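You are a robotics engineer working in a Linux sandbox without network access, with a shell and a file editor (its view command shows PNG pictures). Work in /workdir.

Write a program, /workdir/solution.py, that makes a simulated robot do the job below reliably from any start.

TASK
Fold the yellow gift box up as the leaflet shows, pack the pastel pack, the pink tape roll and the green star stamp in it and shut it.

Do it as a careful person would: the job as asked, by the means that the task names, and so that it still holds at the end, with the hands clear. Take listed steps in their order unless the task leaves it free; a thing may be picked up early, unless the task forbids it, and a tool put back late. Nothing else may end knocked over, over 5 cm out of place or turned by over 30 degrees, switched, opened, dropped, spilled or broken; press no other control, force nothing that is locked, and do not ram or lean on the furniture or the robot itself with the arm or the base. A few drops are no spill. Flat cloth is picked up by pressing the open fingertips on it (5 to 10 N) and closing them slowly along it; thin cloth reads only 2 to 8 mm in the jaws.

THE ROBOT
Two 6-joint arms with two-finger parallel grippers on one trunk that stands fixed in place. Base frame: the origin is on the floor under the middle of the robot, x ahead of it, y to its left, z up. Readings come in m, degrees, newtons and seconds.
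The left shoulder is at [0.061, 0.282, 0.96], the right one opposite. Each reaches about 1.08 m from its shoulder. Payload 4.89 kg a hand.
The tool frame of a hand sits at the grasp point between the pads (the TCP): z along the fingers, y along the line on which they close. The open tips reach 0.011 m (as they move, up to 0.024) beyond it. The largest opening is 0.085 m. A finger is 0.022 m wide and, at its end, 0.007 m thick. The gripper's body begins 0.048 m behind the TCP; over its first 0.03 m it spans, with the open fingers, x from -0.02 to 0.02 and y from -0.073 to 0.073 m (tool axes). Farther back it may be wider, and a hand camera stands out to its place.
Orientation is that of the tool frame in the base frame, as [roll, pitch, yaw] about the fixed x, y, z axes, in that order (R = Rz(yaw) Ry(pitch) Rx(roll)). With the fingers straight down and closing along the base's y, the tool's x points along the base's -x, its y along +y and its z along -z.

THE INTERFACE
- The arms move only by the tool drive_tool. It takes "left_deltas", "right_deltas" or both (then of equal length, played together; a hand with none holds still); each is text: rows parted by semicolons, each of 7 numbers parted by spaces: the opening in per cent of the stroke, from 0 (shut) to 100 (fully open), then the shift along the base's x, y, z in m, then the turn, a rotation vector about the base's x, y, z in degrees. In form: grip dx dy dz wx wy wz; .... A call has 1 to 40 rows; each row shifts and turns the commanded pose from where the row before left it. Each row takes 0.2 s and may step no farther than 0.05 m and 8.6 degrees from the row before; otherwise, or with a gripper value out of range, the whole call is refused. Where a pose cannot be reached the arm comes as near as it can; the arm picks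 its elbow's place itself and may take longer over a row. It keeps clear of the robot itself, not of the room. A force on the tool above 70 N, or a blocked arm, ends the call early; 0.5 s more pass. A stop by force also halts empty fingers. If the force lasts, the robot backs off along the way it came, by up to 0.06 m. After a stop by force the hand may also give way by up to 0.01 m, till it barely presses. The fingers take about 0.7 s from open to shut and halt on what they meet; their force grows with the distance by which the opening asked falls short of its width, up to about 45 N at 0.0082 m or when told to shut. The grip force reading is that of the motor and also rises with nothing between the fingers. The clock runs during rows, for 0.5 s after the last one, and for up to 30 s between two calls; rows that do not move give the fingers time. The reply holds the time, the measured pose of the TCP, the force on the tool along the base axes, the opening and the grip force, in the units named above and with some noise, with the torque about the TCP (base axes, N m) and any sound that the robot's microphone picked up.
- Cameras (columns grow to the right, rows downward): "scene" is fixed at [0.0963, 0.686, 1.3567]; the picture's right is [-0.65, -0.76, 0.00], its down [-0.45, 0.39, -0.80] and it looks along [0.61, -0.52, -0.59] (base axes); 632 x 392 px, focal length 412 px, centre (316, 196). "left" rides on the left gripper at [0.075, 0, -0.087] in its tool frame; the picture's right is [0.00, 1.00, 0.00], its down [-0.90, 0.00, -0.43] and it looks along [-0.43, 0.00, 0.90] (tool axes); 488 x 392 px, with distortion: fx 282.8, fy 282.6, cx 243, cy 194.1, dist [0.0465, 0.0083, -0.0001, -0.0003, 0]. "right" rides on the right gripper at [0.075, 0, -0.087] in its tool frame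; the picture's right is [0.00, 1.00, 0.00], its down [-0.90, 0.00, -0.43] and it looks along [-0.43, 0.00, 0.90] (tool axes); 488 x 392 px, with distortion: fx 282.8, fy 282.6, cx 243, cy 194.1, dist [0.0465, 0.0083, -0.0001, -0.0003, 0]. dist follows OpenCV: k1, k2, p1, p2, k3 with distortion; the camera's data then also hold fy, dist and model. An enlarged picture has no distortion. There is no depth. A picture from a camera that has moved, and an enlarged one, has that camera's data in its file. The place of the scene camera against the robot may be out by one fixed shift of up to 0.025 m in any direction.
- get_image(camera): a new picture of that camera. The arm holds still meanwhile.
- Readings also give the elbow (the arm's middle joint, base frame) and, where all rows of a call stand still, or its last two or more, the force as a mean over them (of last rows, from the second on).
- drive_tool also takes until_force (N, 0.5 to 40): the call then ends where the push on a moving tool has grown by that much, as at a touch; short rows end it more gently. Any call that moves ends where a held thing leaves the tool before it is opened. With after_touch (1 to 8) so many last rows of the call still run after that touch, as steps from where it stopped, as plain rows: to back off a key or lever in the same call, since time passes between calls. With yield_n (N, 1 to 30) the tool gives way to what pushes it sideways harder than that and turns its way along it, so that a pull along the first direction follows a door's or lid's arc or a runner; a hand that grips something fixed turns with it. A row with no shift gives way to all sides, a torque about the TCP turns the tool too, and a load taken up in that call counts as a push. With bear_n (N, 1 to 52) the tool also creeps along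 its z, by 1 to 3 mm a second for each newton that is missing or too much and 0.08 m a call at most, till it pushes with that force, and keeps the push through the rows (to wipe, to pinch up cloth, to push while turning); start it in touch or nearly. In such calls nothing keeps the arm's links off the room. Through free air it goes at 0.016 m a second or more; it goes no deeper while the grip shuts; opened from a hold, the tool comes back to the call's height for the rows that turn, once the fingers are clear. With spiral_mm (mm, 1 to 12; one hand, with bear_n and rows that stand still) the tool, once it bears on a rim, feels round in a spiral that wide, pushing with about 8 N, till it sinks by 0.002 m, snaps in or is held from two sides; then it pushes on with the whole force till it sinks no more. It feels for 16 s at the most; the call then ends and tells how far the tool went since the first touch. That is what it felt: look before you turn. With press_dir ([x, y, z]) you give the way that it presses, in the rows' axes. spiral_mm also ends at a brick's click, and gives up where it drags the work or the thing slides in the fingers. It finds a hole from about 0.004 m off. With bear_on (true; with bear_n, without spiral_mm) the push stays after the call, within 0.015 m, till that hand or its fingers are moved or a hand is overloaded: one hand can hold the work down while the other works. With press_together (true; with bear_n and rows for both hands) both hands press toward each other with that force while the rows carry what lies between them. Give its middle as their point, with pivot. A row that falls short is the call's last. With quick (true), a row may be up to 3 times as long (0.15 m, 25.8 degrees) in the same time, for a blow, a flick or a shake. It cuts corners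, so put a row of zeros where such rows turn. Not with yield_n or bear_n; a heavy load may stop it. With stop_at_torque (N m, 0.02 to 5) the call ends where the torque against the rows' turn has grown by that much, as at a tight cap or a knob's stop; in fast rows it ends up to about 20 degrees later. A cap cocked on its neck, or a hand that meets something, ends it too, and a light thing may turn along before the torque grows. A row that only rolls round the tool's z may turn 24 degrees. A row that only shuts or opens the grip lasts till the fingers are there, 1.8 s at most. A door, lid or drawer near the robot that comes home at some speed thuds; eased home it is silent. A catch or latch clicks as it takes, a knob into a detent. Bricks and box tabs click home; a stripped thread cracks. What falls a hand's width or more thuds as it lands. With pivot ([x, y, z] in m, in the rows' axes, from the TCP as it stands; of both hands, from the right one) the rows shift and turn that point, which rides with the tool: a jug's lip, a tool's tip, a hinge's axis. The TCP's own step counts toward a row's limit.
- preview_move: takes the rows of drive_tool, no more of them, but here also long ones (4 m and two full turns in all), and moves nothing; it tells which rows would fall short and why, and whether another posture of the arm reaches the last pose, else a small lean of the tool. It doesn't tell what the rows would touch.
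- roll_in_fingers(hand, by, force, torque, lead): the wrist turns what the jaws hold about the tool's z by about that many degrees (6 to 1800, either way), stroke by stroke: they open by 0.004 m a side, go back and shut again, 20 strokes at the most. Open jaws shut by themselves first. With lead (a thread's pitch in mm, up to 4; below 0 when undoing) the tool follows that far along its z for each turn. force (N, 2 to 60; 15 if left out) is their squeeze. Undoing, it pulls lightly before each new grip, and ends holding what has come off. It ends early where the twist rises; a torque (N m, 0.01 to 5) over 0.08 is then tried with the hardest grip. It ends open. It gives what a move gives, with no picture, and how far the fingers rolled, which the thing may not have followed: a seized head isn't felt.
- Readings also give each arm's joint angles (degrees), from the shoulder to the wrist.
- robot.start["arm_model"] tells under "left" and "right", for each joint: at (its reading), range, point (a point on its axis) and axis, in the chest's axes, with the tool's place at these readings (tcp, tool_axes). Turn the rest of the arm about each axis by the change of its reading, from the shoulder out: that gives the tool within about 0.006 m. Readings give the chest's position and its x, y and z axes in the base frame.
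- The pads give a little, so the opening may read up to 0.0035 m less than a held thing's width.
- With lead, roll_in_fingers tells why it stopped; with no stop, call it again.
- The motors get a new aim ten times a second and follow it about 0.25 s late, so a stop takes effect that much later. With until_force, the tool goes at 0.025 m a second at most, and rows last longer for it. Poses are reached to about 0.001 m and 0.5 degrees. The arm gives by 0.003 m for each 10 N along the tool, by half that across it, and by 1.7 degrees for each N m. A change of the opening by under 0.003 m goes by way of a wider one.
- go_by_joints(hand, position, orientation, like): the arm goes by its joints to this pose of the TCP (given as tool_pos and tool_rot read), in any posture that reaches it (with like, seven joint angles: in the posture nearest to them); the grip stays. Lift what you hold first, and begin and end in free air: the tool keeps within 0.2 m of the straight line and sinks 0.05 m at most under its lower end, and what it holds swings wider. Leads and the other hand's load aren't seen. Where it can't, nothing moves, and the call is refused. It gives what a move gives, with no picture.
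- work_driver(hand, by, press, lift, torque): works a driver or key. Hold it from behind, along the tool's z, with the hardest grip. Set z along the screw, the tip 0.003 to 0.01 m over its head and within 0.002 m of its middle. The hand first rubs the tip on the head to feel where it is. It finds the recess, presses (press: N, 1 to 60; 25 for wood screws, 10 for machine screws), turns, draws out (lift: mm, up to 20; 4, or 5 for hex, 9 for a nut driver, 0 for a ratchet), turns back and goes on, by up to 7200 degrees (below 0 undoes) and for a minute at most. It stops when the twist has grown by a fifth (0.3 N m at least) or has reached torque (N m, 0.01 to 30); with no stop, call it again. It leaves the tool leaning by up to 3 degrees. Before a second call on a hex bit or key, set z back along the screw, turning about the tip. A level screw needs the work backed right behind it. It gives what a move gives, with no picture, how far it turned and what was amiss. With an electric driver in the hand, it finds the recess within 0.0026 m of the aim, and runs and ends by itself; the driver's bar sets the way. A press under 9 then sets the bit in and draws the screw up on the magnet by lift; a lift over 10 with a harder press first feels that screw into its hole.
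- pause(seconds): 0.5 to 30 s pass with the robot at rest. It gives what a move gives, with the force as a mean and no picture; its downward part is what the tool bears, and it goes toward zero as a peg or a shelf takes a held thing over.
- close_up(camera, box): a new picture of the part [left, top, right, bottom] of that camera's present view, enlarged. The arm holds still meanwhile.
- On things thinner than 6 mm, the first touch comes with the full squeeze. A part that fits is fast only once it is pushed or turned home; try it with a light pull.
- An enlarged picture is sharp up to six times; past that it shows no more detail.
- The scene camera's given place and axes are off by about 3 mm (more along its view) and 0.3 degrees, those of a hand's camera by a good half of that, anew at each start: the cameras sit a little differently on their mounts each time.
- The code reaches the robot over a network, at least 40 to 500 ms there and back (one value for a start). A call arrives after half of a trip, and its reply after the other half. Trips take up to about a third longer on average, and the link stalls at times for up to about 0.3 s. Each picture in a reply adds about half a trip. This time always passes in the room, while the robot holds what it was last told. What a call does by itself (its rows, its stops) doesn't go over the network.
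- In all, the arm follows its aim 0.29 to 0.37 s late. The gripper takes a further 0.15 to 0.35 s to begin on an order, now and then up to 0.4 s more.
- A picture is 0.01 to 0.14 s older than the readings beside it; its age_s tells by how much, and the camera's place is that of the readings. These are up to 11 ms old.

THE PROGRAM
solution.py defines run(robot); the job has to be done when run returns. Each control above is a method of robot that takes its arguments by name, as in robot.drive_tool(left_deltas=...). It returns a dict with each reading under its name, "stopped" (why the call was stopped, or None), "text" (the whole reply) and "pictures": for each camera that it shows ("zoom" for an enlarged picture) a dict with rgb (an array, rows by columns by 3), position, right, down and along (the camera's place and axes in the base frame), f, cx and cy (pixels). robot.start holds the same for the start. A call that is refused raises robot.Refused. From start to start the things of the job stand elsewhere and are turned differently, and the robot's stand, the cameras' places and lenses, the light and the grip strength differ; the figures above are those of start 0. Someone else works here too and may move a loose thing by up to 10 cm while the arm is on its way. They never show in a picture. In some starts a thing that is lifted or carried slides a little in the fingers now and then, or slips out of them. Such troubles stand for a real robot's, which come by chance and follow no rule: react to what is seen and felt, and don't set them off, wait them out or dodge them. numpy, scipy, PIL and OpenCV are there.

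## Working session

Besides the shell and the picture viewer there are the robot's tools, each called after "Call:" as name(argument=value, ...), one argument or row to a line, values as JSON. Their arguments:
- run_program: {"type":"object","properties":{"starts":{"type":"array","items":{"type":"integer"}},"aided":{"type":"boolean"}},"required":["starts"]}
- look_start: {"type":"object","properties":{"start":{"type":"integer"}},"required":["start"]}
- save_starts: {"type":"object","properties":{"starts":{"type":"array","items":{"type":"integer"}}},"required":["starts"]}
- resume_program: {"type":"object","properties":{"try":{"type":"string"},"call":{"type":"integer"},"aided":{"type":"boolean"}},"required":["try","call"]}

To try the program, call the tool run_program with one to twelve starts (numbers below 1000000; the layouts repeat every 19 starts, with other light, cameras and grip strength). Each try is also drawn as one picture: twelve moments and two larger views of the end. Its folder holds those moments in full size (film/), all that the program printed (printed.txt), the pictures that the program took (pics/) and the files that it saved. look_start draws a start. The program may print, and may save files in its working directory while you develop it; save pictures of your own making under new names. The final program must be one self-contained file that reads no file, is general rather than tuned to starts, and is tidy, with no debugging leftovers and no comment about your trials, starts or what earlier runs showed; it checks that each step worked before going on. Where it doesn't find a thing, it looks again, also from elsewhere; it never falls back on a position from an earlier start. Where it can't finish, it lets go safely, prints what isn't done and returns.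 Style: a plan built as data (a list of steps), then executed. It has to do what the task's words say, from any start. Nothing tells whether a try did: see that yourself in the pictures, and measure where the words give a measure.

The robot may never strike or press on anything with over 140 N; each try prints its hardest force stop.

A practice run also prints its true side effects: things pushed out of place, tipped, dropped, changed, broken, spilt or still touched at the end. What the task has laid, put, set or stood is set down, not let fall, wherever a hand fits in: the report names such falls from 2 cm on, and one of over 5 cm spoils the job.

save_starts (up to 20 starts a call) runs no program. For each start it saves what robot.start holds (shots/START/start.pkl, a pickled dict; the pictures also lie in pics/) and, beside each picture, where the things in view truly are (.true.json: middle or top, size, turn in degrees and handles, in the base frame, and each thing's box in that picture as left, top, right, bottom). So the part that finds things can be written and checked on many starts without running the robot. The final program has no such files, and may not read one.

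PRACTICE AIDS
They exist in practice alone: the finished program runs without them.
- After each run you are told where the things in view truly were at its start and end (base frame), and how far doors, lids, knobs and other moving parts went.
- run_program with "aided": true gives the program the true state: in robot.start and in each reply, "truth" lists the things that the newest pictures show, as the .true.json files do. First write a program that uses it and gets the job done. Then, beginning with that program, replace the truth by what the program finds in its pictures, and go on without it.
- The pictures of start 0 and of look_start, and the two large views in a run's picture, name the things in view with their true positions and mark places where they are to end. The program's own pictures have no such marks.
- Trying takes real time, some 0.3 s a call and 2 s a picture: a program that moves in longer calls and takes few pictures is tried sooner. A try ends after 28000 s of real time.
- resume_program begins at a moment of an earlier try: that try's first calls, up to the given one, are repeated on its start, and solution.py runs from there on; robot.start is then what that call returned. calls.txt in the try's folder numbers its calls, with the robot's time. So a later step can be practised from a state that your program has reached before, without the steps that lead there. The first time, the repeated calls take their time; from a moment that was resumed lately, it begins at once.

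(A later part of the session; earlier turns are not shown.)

Call:
run_program(
  starts=[112,113,114,115,116,117,118],
)

```text
start 112: the program ran to its end; ended at 682 s after 238 calls; force stops 0; side effects: none; picture: runs/054_start112/film.png
truly, at the start (base frame, m): yellow gift box middle [0.755, 0.102, 0.741], turned 2.0 degrees; pastel pack middle [0.808, -0.175, 0.754], turned 17.0 degrees; yellow gift box inside top [0.755, 0.104, 0.743], turned 2.0 degrees; pink tape roll middle [0.845, -0.26, 0.754], turned 11.0 degrees; green star stamp middle [0.82, -0.329, 0.755], turned -1.0 degrees; yellow gift box left side middle [0.628, 0.099, 0.741], turned to 0.0 degrees (shut 90.0, open 0.0); yellow gift box left back ear middle [0.625, 0.221, 0.741], turned to 0.0 degrees (shut 90.0, open 0.0); yellow gift box left front ear middle [0.631, -0.023, 0.741], turned to -0.0 degrees (shut 90.0, open 0.0); yellow face cloth middle [0.741, -0.52, 0.755]; wooden board middle [0.821, -0.239, 0.745], turned 11.0 degrees; yellow gift box back wall middle [0.752, 0.225, 0.741], turned to -0.0 degrees (shut 90.0, open 0.0); yellow gift box left lid wing middle [0.631, 0.342, 0.741], turned to 0.0 degrees (shut 90.0, open 0.0); yellow gift box front wall middle [0.758, -0.02, 0.741], turned to -0.0 degrees (shut 90.0, open 0.0); yellow gift box wall top middle [0.759, -0.049, 0.741], turned to -0.0 degrees (shut 90.0, open 0.0); yellow gift box inner wall middle [0.76, -0.077, 0.741], turned to 0.0 degrees (shut 90.0, open 0.0); yellow gift box lid middle [0.749, 0.342, 0.741], turned to 0.0 degrees (shut 90.0, open 0.0)
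truly, at the end (base frame, m): yellow gift box middle [0.707, 0.179, 0.741], turned 12.0 degrees; yellow gift box wall top middle [0.728, 0.087, 0.793], turned to 86.5 degrees (shut 90.0, open 0.0); yellow gift box lid flap middle [0.726, 0.095, 0.773], turned to 87.7 degrees (shut 90.0, open 0.0); yellow gift box front wall middle [0.728, 0.084, 0.767], turned to 89.4 degrees (shut 90.0, open 0.0); yellow gift box inner wall middle [0.727, 0.091, 0.768], turned to 92.7 degrees (shut 90.0, open 0.0); yellow gift box lid middle [0.706, 0.186, 0.793], turned to 92.0 degrees (shut 90.0, open 0.0); yellow gift box left lid wing middle [0.614, 0.162, 0.773], turned to 96.0 degrees (shut 90.0, open 0.0); yellow gift box right lid wing middle [0.798, 0.202, 0.773], turned to 99.3 degrees (shut 90.0, open 0.0); yellow gift box left side middle [0.608, 0.157, 0.767], turned to 89.7 degrees (shut 90.0, open 0.0); yellow gift box right side middle [0.807, 0.201, 0.767], turned to 89.6 degrees (shut 90.0, open 0.0); yellow gift box back wall middle [0.686, 0.274, 0.767], turned to 87.5 degrees (shut 90.0, open 0.0); leaflet middle [1.068, 0.126, 0.873], turned -91.0 degrees; wooden board middle [0.821, -0.239, 0.745], turned 11.0 degrees
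truly, parts that move: yellow gift box left side turns from 90 (shut) to 0 (open) degrees: 0 at the start, 0 to 152.3 on the way, 89.7 at the end; yellow gift box left back ear turns from 90 (shut) to 0 (open) degrees: 0 at the start, -50.3 to 155.8 on the way, 89.7 at the end; yellow gift box left front ear turns from 90 (shut) to 0 (open) degrees: -0 at the start, -50.4 to 151.5 on the way, 89.6 at the end; yellow gift box back wall turns from 90 (shut) to 0 (open) degrees: -0 at the start, -0.1 to 90.6 on the way, 87.5 at the end; yellow gift box left lid wing turns from 90 (shut) to 0 (open) degrees: 0 at the start, -0.4 to 162.5 on the way, 96 at the end; yellow gift box front wall turns from 90 (shut) to 0 (open) degrees: -0 at the start, -0.1 to 90.6 on the way, 89.4 at the end; yellow gift box wall top turns from 90 (shut) to 0 (open) degrees: -0 at the start, -0 to 97.7 on the way, 86.5 at the end; yellow gift box inner wall turns from 90 (shut) to 0 (open) degrees: 0 at the start, 0 to 106.1 on the way, 92.7 at the end
The box is folded, packed and shut.

start 113: the program ran to its end; ended at 695 s after 295 calls; force stops 0; side effects: none; picture: runs/054_start113/film.png
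truly, at the start (base frame, m): yellow gift box middle [0.74, 0.196, 0.741], turned -17.0 degrees; pastel pack middle [0.794, -0.132, 0.754], turned -86.0 degrees; yellow gift box inside top [0.741, 0.198, 0.743], turned -17.0 degrees; pink tape roll middle [0.704, -0.15, 0.754], turned -92.0 degrees; green star stamp middle [0.642, -0.11, 0.755], turned -104.0 degrees; yellow gift box left back ear middle [0.655, 0.35, 0.741], turned to 0.0 degrees (shut 90.0, open 0.0); yellow face cloth middle [0.741, -0.47, 0.755]; wooden board middle [0.729, -0.13, 0.745], turned -92.0 degrees; yellow gift box left lid wing middle [0.7, 0.463, 0.741], turned to 0.0 degrees (shut 90.0, open 0.0); yellow gift box back wall middle [0.777, 0.313, 0.741], turned to -0.0 degrees (shut 90.0, open 0.0); yellow gift box left side middle [0.619, 0.234, 0.741], turned to 0.0 degrees (shut 90.0, open 0.0); yellow gift box lid middle [0.811, 0.425, 0.741], turned to 0.0 degrees (shut 90.0, open 0.0); red sock middle [0.967, -0.38, 0.744]; yellow gift box right back ear middle [0.898, 0.275, 0.741], turned to 0.0 degrees (shut 90.0, open 0.0); yellow gift box left front ear middle [0.583, 0.117, 0.741], turned to -0.0 degrees (shut 90.0, open 0.0); yellow gift box lid flap middle [0.845, 0.532, 0.741], turned to 0.0 degrees (shut 90.0, open 0.0)
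truly, at the end (base frame, m): yellow gift box middle [0.671, 0.158, 0.741], turned 14.0 degrees; yellow gift box wall top middle [0.693, 0.067, 0.793], turned to 85.1 degrees (shut 90.0, open 0.0); yellow gift box inner wall middle [0.693, 0.071, 0.768], turned to 94.0 degrees (shut 90.0, open 0.0); yellow gift box front wall middle [0.694, 0.064, 0.767], turned to 89.5 degrees (shut 90.0, open 0.0); yellow gift box lid flap middle [0.692, 0.076, 0.765], turned to 85.5 degrees (shut 90.0, open 0.0); yellow gift box lid middle [0.67, 0.165, 0.789], turned to 94.3 degrees (shut 90.0, open 0.0); yellow gift box left lid wing middle [0.579, 0.14, 0.769], turned to 98.0 degrees (shut 90.0, open 0.0); yellow gift box left side middle [0.573, 0.135, 0.767], turned to 89.7 degrees (shut 90.0, open 0.0); yellow gift box right lid wing middle [0.763, 0.185, 0.769], turned to 95.6 degrees (shut 90.0, open 0.0); yellow gift box right side middle [0.77, 0.182, 0.767], turned to 89.7 degrees (shut 90.0, open 0.0); yellow gift box back wall middle [0.649, 0.253, 0.767], turned to 87.8 degrees (shut 90.0, open 0.0); wooden board middle [0.73, -0.13, 0.745], turned -92.0 degrees; leaflet middle [1.053, 0.233, 0.873], turned -95.0 degrees
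truly, parts that move: yellow gift box left back ear turns from 90 (shut) to 0 (open) degrees: 0 at the start, -46.3 to 159 on the way, 90.3 at the end; yellow gift box left lid wing turns from 90 (shut) to 0 (open) degrees: 0 at the start, 0 to 167.3 on the way, 98 at the end; yellow gift box back wall turns from 90 (shut) to 0 (open) degrees: -0 at the start, -0.2 to 90.6 on the way, 87.8 at the end; yellow gift box left side turns from 90 (shut) to 0 (open) degrees: 0 at the start, 0 to 151.3 on the way, 89.7 at the end; yellow gift box lid turns from 90 (shut) to 0 (open) degrees: 0 at the start, -1.4 to 94.4 on the way, 94.3 at the end; yellow gift box right back ear turns from 90 (shut) to 0 (open) degrees: 0 at the start, -52 to 157.6 on the way, 90.5 at the end; yellow gift box left front ear turns from 90 (shut) to 0 (open) degrees: -0 at the start, -46.4 to 148.3 on the way, 89.6 at the end; yellow gift box lid flap turns from 90 (shut) to 0 (open) degrees: 0 at the start, -1.3 to 134.2 on the way, 85.5 at the end
Trouble in 'shut the lid': the back wall stands at 103 degrees
Trouble in 'shut the lid': the fingers missed the front wall
Trouble in 'shut the lid': the fingers missed the front wall
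Trouble in 'shut the lid': the fingers missed the front wall
Trouble in 'shut the lid': the fingers missed the front wall
Not done: shut the lid

start 114: the program ran to its end; ended at 606 s after 239 calls; force stops 0; side effects: none; picture: runs/054_start114/film.png
truly, at the start (base frame, m): yellow gift box middle [0.778, 0.266, 0.741], turned 19.0 degrees; pastel pack middle [0.848, -0.118, 0.754], turned 93.0 degrees; yellow gift box inside top [0.778, 0.268, 0.743], turned 19.0 degrees; pink tape roll middle [0.939, -0.103, 0.754], turned 87.0 degrees; green star stamp middle [1.0, -0.145, 0.755], turned 75.0 degrees; yellow gift box left back ear middle [0.619, 0.34, 0.741], turned to 0.0 degrees (shut 90.0, open 0.0); yellow gift box left lid wing middle [0.589, 0.458, 0.741], turned to 0.0 degrees (shut 90.0, open 0.0); yellow gift box left side middle [0.658, 0.225, 0.741], turned to 0.0 degrees (shut 90.0, open 0.0); yellow gift box back wall middle [0.739, 0.382, 0.741], turned to -0.0 degrees (shut 90.0, open 0.0); yellow gift box lid middle [0.701, 0.493, 0.741], turned to -0.0 degrees (shut 90.0, open 0.0); yellow gift box left front ear middle [0.698, 0.109, 0.741], turned to -0.0 degrees (shut 90.0, open 0.0); yellow face cloth middle [0.791, -0.47, 0.755]; yellow gift box lid flap middle [0.664, 0.599, 0.741], turned to 0.0 degrees (shut 90.0, open 0.0); wooden board middle [0.913, -0.122, 0.745], turned 87.0 degrees; yellow gift box front wall middle [0.818, 0.15, 0.741], turned to -0.0 degrees (shut 90.0, open 0.0); yellow gift box right back ear middle [0.859, 0.423, 0.741], turned to 0.0 degrees (shut 90.0, open 0.0)
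truly, at the end (base frame, m): yellow gift box middle [0.717, 0.194, 0.741], turned 11.0 degrees; yellow gift box wall top middle [0.735, 0.103, 0.793], turned to 86.5 degrees (shut 90.0, open 0.0); yellow gift box lid flap middle [0.733, 0.111, 0.772], turned to 87.3 degrees (shut 90.0, open 0.0); yellow gift box front wall middle [0.736, 0.099, 0.767], turned to 89.4 degrees (shut 90.0, open 0.0); yellow gift box inner wall middle [0.734, 0.106, 0.768], turned to 92.6 degrees (shut 90.0, open 0.0); yellow gift box lid middle [0.715, 0.201, 0.793], turned to 92.4 degrees (shut 90.0, open 0.0); yellow gift box left lid wing middle [0.624, 0.18, 0.773], turned to 97.6 degrees (shut 90.0, open 0.0); yellow gift box right lid wing middle [0.811, 0.217, 0.772], turned to 91.2 degrees (shut 90.0, open 0.0); yellow gift box left side middle [0.617, 0.175, 0.767], turned to 89.9 degrees (shut 90.0, open 0.0); yellow gift box right side middle [0.817, 0.214, 0.767], turned to 89.5 degrees (shut 90.0, open 0.0); yellow gift box back wall middle [0.698, 0.29, 0.767], turned to 87.6 degrees (shut 90.0, open 0.0); wooden board middle [0.913, -0.122, 0.745], turned 87.0 degrees; leaflet middle [1.08, 0.271, 0.873], turned -76.0 degrees
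truly, parts that move: yellow gift box left back ear turns from 90 (shut) to 0 (open) degrees: 0 at the start, -53.8 to 156.8 on the way, 89.6 at the end; yellow gift box left lid wing turns from 90 (shut) to 0 (open) degrees: 0 at the start, 0 to 166.5 on the way, 97.6 at the end; yellow gift box left side turns from 90 (shut) to 0 (open) degrees: 0 at the start, 0 to 153.3 on the way, 89.9 at the end; yellow gift box back wall turns from 90 (shut) to 0 (open) degrees: -0 at the start, -0.2 to 90.6 on the way, 87.6 at the end; yellow gift box lid turns from 90 (shut) to 0 (open) degrees: -0 at the start, -1.3 to 92.4 on the way, 92.4 at the end; yellow gift box left front ear turns from 90 (shut) to 0 (open) degrees: -0 at the start, -53.8 to 152.7 on the way, 89.6 at the end; yellow gift box lid flap turns from 90 (shut) to 0 (open) degrees: 0 at the start, -5.8 to 134.9 on the way, 87.3 at the end; yellow gift box front wall turns from 90 (shut) to 0 (open) degrees: -0 at the start, -0.1 to 90.6 on the way, 89.4 at the end
The box is folded, packed and shut.

start 115: the program ran to its end; ended at 678 s after 241 calls; force stops 0; side effects: none; picture: runs/054_start115/film.png
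truly, at the start (base frame, m): yellow gift box middle [0.802, 0.263, 0.741], turned -6.0 degrees; pastel pack middle [0.804, -0.106, 0.754], turned -30.0 degrees; yellow gift box inside top [0.803, 0.265, 0.743], turned -6.0 degrees; pink tape roll middle [0.767, -0.191, 0.754], turned -36.0 degrees; green star stamp middle [0.7, -0.219, 0.755], turned -48.0 degrees; yellow gift box left back ear middle [0.688, 0.397, 0.741], turned to 0.0 degrees (shut 90.0, open 0.0); yellow gift box left side middle [0.676, 0.276, 0.741], turned to 0.0 degrees (shut 90.0, open 0.0); yellow gift box back wall middle [0.815, 0.385, 0.741], turned to -0.0 degrees (shut 90.0, open 0.0); yellow gift box left lid wing middle [0.71, 0.516, 0.741], turned to 0.0 degrees (shut 90.0, open 0.0); yellow gift box left front ear middle [0.664, 0.154, 0.741], turned to -0.0 degrees (shut 90.0, open 0.0); yellow gift box lid middle [0.827, 0.501, 0.741], turned to 0.0 degrees (shut 90.0, open 0.0); yellow gift box front wall middle [0.79, 0.141, 0.741], turned to -0.0 degrees (shut 90.0, open 0.0); yellow gift box wall top middle [0.787, 0.113, 0.741], turned to -0.0 degrees (shut 90.0, open 0.0); yellow gift box right back ear middle [0.941, 0.371, 0.741], turned to 0.0 degrees (shut 90.0, open 0.0); yellow gift box right side middle [0.929, 0.25, 0.741], turned to 0.0 degrees (shut 90.0, open 0.0); yellow gift box inner wall middle [0.784, 0.084, 0.741], turned to 0.0 degrees (shut 90.0, open 0.0)
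truly, at the end (base frame, m): yellow gift box wall top middle [0.734, 0.102, 0.793], turned to 84.4 degrees (shut 90.0, open 0.0); yellow gift box lid flap middle [0.732, 0.11, 0.774], turned to 88.1 degrees (shut 90.0, open 0.0); yellow gift box front wall middle [0.734, 0.099, 0.767], turned to 89.5 degrees (shut 90.0, open 0.0); yellow gift box inner wall middle [0.733, 0.106, 0.768], turned to 94.8 degrees (shut 90.0, open 0.0); yellow gift box lid middle [0.712, 0.201, 0.794], turned to 91.5 degrees (shut 90.0, open 0.0); yellow gift box right lid wing middle [0.808, 0.217, 0.774], turned to 89.5 degrees (shut 90.0, open 0.0); yellow gift box left lid wing middle [0.621, 0.177, 0.774], turned to 98.8 degrees (shut 90.0, open 0.0); yellow gift box right side middle [0.813, 0.215, 0.767], turned to 89.5 degrees (shut 90.0, open 0.0); yellow gift box left side middle [0.615, 0.172, 0.767], turned to 90.0 degrees (shut 90.0, open 0.0); yellow gift box back wall middle [0.693, 0.289, 0.767], turned to 87.6 degrees (shut 90.0, open 0.0); wooden board middle [0.766, -0.159, 0.745], turned -36.0 degrees; leaflet middle [1.066, 0.288, 0.873], turned -99.0 degrees
truly, parts that move: yellow gift box left back ear turns from 90 (shut) to 0 (open) degrees: 0 at the start, -54.8 to 156.5 on the way, 90.6 at the end; yellow gift box left side turns from 90 (shut) to 0 (open) degrees: 0 at the start, 0 to 153.6 on the way, 90 at the end; yellow gift box back wall turns from 90 (shut) to 0 (open) degrees: -0 at the start, -0.2 to 90.6 on the way, 87.6 at the end; yellow gift box left lid wing turns from 90 (shut) to 0 (open) degrees: 0 at the start, -0.4 to 167.5 on the way, 98.8 at the end; yellow gift box left front ear turns from 90 (shut) to 0 (open) degrees: -0 at the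 start, -54.9 to 151.6 on the way, 89.6 at the end; yellow gift box lid turns from 90 (shut) to 0 (open) degrees: 0 at the start, -1.4 to 91.6 on the way, 91.5 at the end; yellow gift box front wall turns from 90 (shut) to 0 (open) degrees: -0 at the start, -0.1 to 90.6 on the way, 89.5 at the end; yellow gift box wall top turns from 90 (shut) to 0 (open) degrees: -0 at the start, -0 to 97.1 on the way, 84.4 at the end
The box is folded, packed and shut.

start 116: the program ran to its end; ended at 615 s after 256 calls; force stops 0; side effects: none; picture: runs/054_start116/film.png
truly, at the start (base frame, m): yellow gift box middle [0.78, 0.273, 0.741], turned -10.0 degrees; pastel pack middle [0.703, -0.067, 0.754], turned 90.0 degrees; yellow gift box inside top [0.78, 0.275, 0.743], turned -10.0 degrees; pink tape roll middle [0.795, -0.058, 0.754], turned 84.0 degrees; green star stamp middle [0.853, -0.102, 0.755], turned 72.0 degrees; yellow gift box left side middle [0.654, 0.295, 0.741], turned to 0.0 degrees (shut 90.0, open 0.0); yellow gift box left front ear middle [0.634, 0.174, 0.741], turned to -0.0 degrees (shut 90.0, open 0.0); yellow gift box left back ear middle [0.675, 0.415, 0.741], turned to 0.0 degrees (shut 90.0, open 0.0); yellow gift box front wall middle [0.759, 0.153, 0.741], turned to -0.0 degrees (shut 90.0, open 0.0); yellow gift box wall top middle [0.754, 0.124, 0.741], turned to -0.0 degrees (shut 90.0, open 0.0); yellow gift box back wall middle [0.8, 0.394, 0.741], turned to -0.0 degrees (shut 90.0, open 0.0); yellow gift box inner wall middle [0.749, 0.096, 0.741], turned to 0.0 degrees (shut 90.0, open 0.0); yellow gift box left lid wing middle [0.705, 0.532, 0.741], turned to 0.0 degrees (shut 90.0, open 0.0);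 wooden board middle [0.768, -0.075, 0.745], turned 84.0 degrees; yellow gift box right side middle [0.905, 0.252, 0.741], turned to 0.0 degrees (shut 90.0, open 0.0); yellow gift box lid middle [0.82, 0.509, 0.741], turned to 0.0 degrees (shut 90.0, open 0.0)
truly, at the end (base frame, m): yellow gift box wall top middle [0.732, 0.11, 0.793], turned to 84.4 degrees (shut 90.0, open 0.0); yellow gift box lid flap middle [0.73, 0.118, 0.774], turned to 88.1 degrees (shut 90.0, open 0.0); yellow gift box front wall middle [0.733, 0.107, 0.767], turned to 89.5 degrees (shut 90.0, open 0.0); yellow gift box inner wall middle [0.731, 0.114, 0.768], turned to 94.8 degrees (shut 90.0, open 0.0); yellow gift box lid middle [0.71, 0.209, 0.794], turned to 91.5 degrees (shut 90.0, open 0.0); yellow gift box left lid wing middle [0.617, 0.184, 0.774], turned to 92.7 degrees (shut 90.0, open 0.0); yellow gift box right lid wing middle [0.805, 0.226, 0.774], turned to 92.1 degrees (shut 90.0, open 0.0); yellow gift box left side middle [0.613, 0.179, 0.767], turned to 89.8 degrees (shut 90.0, open 0.0); yellow gift box right side middle [0.811, 0.224, 0.767], turned to 89.8 degrees (shut 90.0, open 0.0); wooden board middle [0.774, -0.084, 0.745], turned 83.0 degrees; yellow gift box back wall middle [0.69, 0.297, 0.767], turned to 87.5 degrees (shut 90.0, open 0.0); leaflet middle [1.083, 0.314, 0.873], turned -83.0 degrees
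truly, parts that move: yellow gift box left side turns from 90 (shut) to 0 (open) degrees: 0 at the start, 0 to 151.9 on the way, 89.8 at the end; yellow gift box left front ear turns from 90 (shut) to 0 (open) degrees: -0 at the start, -48.7 to 150 on the way, 89.6 at the end; yellow gift box left back ear turns from 90 (shut) to 0 (open) degrees: 0 at the start, -48.7 to 157.3 on the way, 91.7 at the end; yellow gift box front wall turns from 90 (shut) to 0 (open) degrees: -0 at the start, -0.1 to 90.5 on the way, 89.5 at the end; yellow gift box wall top turns from 90 (shut) to 0 (open) degrees: -0 at the start, -0 to 97.3 on the way, 84.4 at the end; yellow gift box back wall turns from 90 (shut) to 0 (open) degrees: -0 at the start, -0.4 to 90.6 on the way, 87.5 at the end; yellow gift box inner wall turns from 90 (shut) to 0 (open) degrees: 0 at the start, 0 to 111 on the way, 94.8 at the end; yellow gift box left lid wing turns from 90 (shut) to 0 (open) degrees: 0 at the start, -0.1 to 158.6 on the way, 92.7 at the end
Trouble in 'pack the pink tape roll': the fingers missed the pink tape roll
The box is folded, packed and shut.

start 117: the program ran to its end; ended at 694 s after 237 calls; force stops 0; side effects: none; picture: runs/054_start117/film.png
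truly, at the start (base frame, m): yellow gift box middle [0.801, 0.128, 0.741], turned -10.0 degrees; pastel pack middle [0.732, -0.259, 0.754], turned 30.0 degrees; yellow gift box inside top [0.801, 0.129, 0.743], turned -10.0 degrees; pink tape roll middle [0.787, -0.333, 0.754], turned 24.0 degrees; green star stamp middle [0.777, -0.406, 0.755], turned 12.0 degrees; yellow gift box left side middle [0.676, 0.151, 0.741], turned to 0.0 degrees (shut 90.0, open 0.0); yellow gift box left front ear middle [0.654, 0.03, 0.741], turned to -0.0 degrees (shut 90.0, open 0.0); yellow gift box left back ear middle [0.698, 0.27, 0.741], turned to 0.0 degrees (shut 90.0, open 0.0); wooden board middle [0.758, -0.318, 0.745], turned 24.0 degrees; yellow gift box front wall middle [0.778, 0.007, 0.741], turned to -0.0 degrees (shut 90.0, open 0.0); yellow gift box back wall middle [0.823, 0.248, 0.741], turned to -0.0 degrees (shut 90.0, open 0.0); yellow gift box wall top middle [0.773, -0.021, 0.741], turned to -0.0 degrees (shut 90.0, open 0.0); yellow face cloth middle [0.791, -0.57, 0.755]; yellow gift box inner wall middle [0.768, -0.049, 0.741], turned to 0.0 degrees (shut 90.0, open 0.0); yellow gift box left lid wing middle [0.73, 0.388, 0.741], turned to 0.0 degrees (shut 90.0, open 0.0)
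truly, at the end (base frame, m): yellow gift box middle [0.716, 0.183, 0.741], turned 13.0 degrees; yellow gift box wall top middle [0.737, 0.091, 0.793], turned to 88.1 degrees (shut 90.0, open 0.0); yellow gift box lid flap middle [0.735, 0.099, 0.772], turned to 87.8 degrees (shut 90.0, open 0.0); yellow gift box front wall middle [0.737, 0.088, 0.767], turned to 89.4 degrees (shut 90.0, open 0.0); yellow gift box inner wall middle [0.736, 0.095, 0.768], turned to 91.0 degrees (shut 90.0, open 0.0); yellow gift box lid middle [0.714, 0.189, 0.793], turned to 92.0 degrees (shut 90.0, open 0.0); yellow gift box right lid wing middle [0.805, 0.207, 0.773], turned to 101.4 degrees (shut 90.0, open 0.0); yellow gift box left lid wing middle [0.623, 0.165, 0.773], turned to 97.6 degrees (shut 90.0, open 0.0); yellow gift box right side middle [0.815, 0.205, 0.767], turned to 89.6 degrees (shut 90.0, open 0.0); yellow gift box left side middle [0.617, 0.16, 0.767], turned to 89.8 degrees (shut 90.0, open 0.0); yellow gift box back wall middle [0.694, 0.278, 0.767], turned to 87.8 degrees (shut 90.0, open 0.0); leaflet middle [1.086, 0.156, 0.873], turned -90.0 degrees
truly, parts that move: yellow gift box left side turns from 90 (shut) to 0 (open) degrees: 0 at the start, 0 to 154.7 on the way, 89.8 at the end; yellow gift box left front ear turns from 90 (shut) to 0 (open) degrees: -0 at the start, -58.6 to 154 on the way, 89.6 at the end; yellow gift box left back ear turns from 90 (shut) to 0 (open) degrees: 0 at the start, -58.5 to 159.7 on the way, 92.3 at the end; yellow gift box front wall turns from 90 (shut) to 0 (open) degrees: -0 at the start, -0.1 to 90.6 on the way, 89.4 at the end; yellow gift box back wall turns from 90 (shut) to 0 (open) degrees: -0 at the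 start, -0 to 90.7 on the way, 87.8 at the end; yellow gift box wall top turns from 90 (shut) to 0 (open) degrees: -0 at the start, -0 to 97.1 on the way, 88.1 at the end; yellow gift box inner wall turns from 90 (shut) to 0 (open) degrees: 0 at the start, 0 to 107.7 on the way, 91 at the end; yellow gift box left lid wing turns from 90 (shut) to 0 (open) degrees: 0 at the start, 0 to 164.7 on the way, 97.6 at the end
The box is folded, packed and shut.

start 118: the program ran to its end; ended at 608 s after 251 calls; force stops 0; side effects: none; picture: runs/054_start118/film.png
truly, at the start (base frame, m): yellow gift box middle [0.764, 0.204, 0.741], turned -5.0 degrees; pastel pack middle [0.832, -0.2, 0.754], turned -127.0 degrees; yellow gift box inside top [0.764, 0.206, 0.743], turned -5.0 degrees; pink tape roll middle [0.753, -0.154, 0.754], turned -133.0 degrees; green star stamp middle [0.733, -0.083, 0.755], turned -145.0 degrees; yellow gift box left side middle [0.638, 0.215, 0.741], turned to 0.0 degrees (shut 90.0, open 0.0); yellow gift box left back ear middle [0.649, 0.337, 0.741], turned to 0.0 degrees (shut 90.0, open 0.0); yellow gift box left front ear middle [0.627, 0.093, 0.741], turned to -0.0 degrees (shut 90.0, open 0.0); yellow gift box back wall middle [0.775, 0.326, 0.741], turned to -0.0 degrees (shut 90.0, open 0.0); yellow gift box front wall middle [0.753, 0.082, 0.741], turned to -0.0 degrees (shut 90.0, open 0.0); yellow gift box wall top middle [0.751, 0.053, 0.741], turned to -0.0 degrees (shut 90.0, open 0.0); yellow gift box left lid wing middle [0.669, 0.456, 0.741], turned to 0.0 degrees (shut 90.0, open 0.0); yellow gift box inner wall middle [0.748, 0.025, 0.741], turned to 0.0 degrees (shut 90.0, open 0.0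); yellow gift box lid middle [0.786, 0.442, 0.741], turned to 0.0 degrees (shut 90.0, open 0.0); yellow gift box right side middle [0.891, 0.193, 0.741], turned to 0.0 degrees (shut 90.0, open 0.0); yellow gift box right back ear middle [0.902, 0.314, 0.741], turned to 0.0 degrees (shut 90.0, open 0.0)
truly, at the end (base frame, m): yellow gift box wall top middle [0.734, 0.09, 0.793], turned to 86.7 degrees (shut 90.0, open 0.0); yellow gift box lid flap middle [0.733, 0.098, 0.774], turned to 87.8 degrees (shut 90.0, open 0.0); yellow gift box front wall middle [0.735, 0.086, 0.767], turned to 89.4 degrees (shut 90.0, open 0.0); yellow gift box inner wall middle [0.734, 0.093, 0.768], turned to 92.5 degrees (shut 90.0, open 0.0); yellow gift box lid middle [0.713, 0.188, 0.794], turned to 91.8 degrees (shut 90.0, open 0.0); yellow gift box left lid wing middle [0.62, 0.164, 0.774], turned to 94.6 degrees (shut 90.0, open 0.0); yellow gift box right lid wing middle [0.806, 0.205, 0.774], turned to 96.2 degrees (shut 90.0, open 0.0); yellow gift box left side middle [0.615, 0.159, 0.767], turned to 89.8 degrees (shut 90.0, open 0.0); yellow gift box right side middle [0.813, 0.203, 0.767], turned to 89.5 degrees (shut 90.0, open 0.0); yellow gift box back wall middle [0.693, 0.276, 0.767], turned to 87.5 degrees (shut 90.0, open 0.0); wooden board middle [0.789, -0.169, 0.745], turned -133.0 degrees; leaflet middle [1.125, 0.273, 0.873], turned -79.0 degrees
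truly, parts that move: yellow gift box left side turns from 90 (shut) to 0 (open) degrees: 0 at the start, 0 to 153.7 on the way, 89.8 at the end; yellow gift box left back ear turns from 90 (shut) to 0 (open) degrees: 0 at the start, -55.1 to 157.9 on the way, 89.4 at the end; yellow gift box left front ear turns from 90 (shut) to 0 (open) degrees: -0 at the start, -55.1 to 155.4 on the way, 89.6 at the end; yellow gift box back wall turns from 90 (shut) to 0 (open) degrees: -0 at the start, -0.2 to 90.6 on the way, 87.5 at the end; yellow gift box front wall turns from 90 (shut) to 0 (open) degrees: -0 at the start, -0.1 to 90.5 on the way, 89.4 at the end; yellow gift box wall top turns from 90 (shut) to 0 (open) degrees: -0 at the start, -0 to 97.4 on the way, 86.7 at the end; yellow gift box left lid wing turns from 90 (shut) to 0 (open) degrees: 0 at the start, 0 to 164.6 on the way, 94.6 at the end; yellow gift box inner wall turns from 90 (shut) to 0 (open) degrees: 0 at the start, 0 to 109.4 on the way, 92.5 at the end
Trouble in 'pack the pink tape roll': the fingers missed the pink tape roll
The box is folded, packed and shut.
```

```bash
cd /workdir; ls; wc -l src/*.py solution.py; ls runs | tail -30
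```

```text
__pycache__
b.py
bak
dev.py
dry.py
ev.py
ev2.py
ex
it.py
iv.py
kin.py
last.sh
lib.py
lk.py
mk.sh
mont.py
mv.py
mv2.py
off.py
pics
rect.py
runs
shots
solution.py
src
start0
tmp
vt.py
   203 src/a_core.py
   287 src/b_vision.py
   153 src/c_job.py
   327 src/d_fold.py
   168 src/e_pack.py
    69 src/f_plan.py
  1207 solution.py
  2414 total
050_start86
050_start87
050_start88
051_start71
051_start85
051_start87
051_start88
052_start71
052_start80
052_start85
052_start88
053_start100
053_start101
053_start102
053_start103
053_start104
053_start105
053_start106
053_start107
053_start108
053_start109
053_start110
053_start111
054_start112
054_start113
054_start114
054_start115
054_start116
054_start117
054_start118
```

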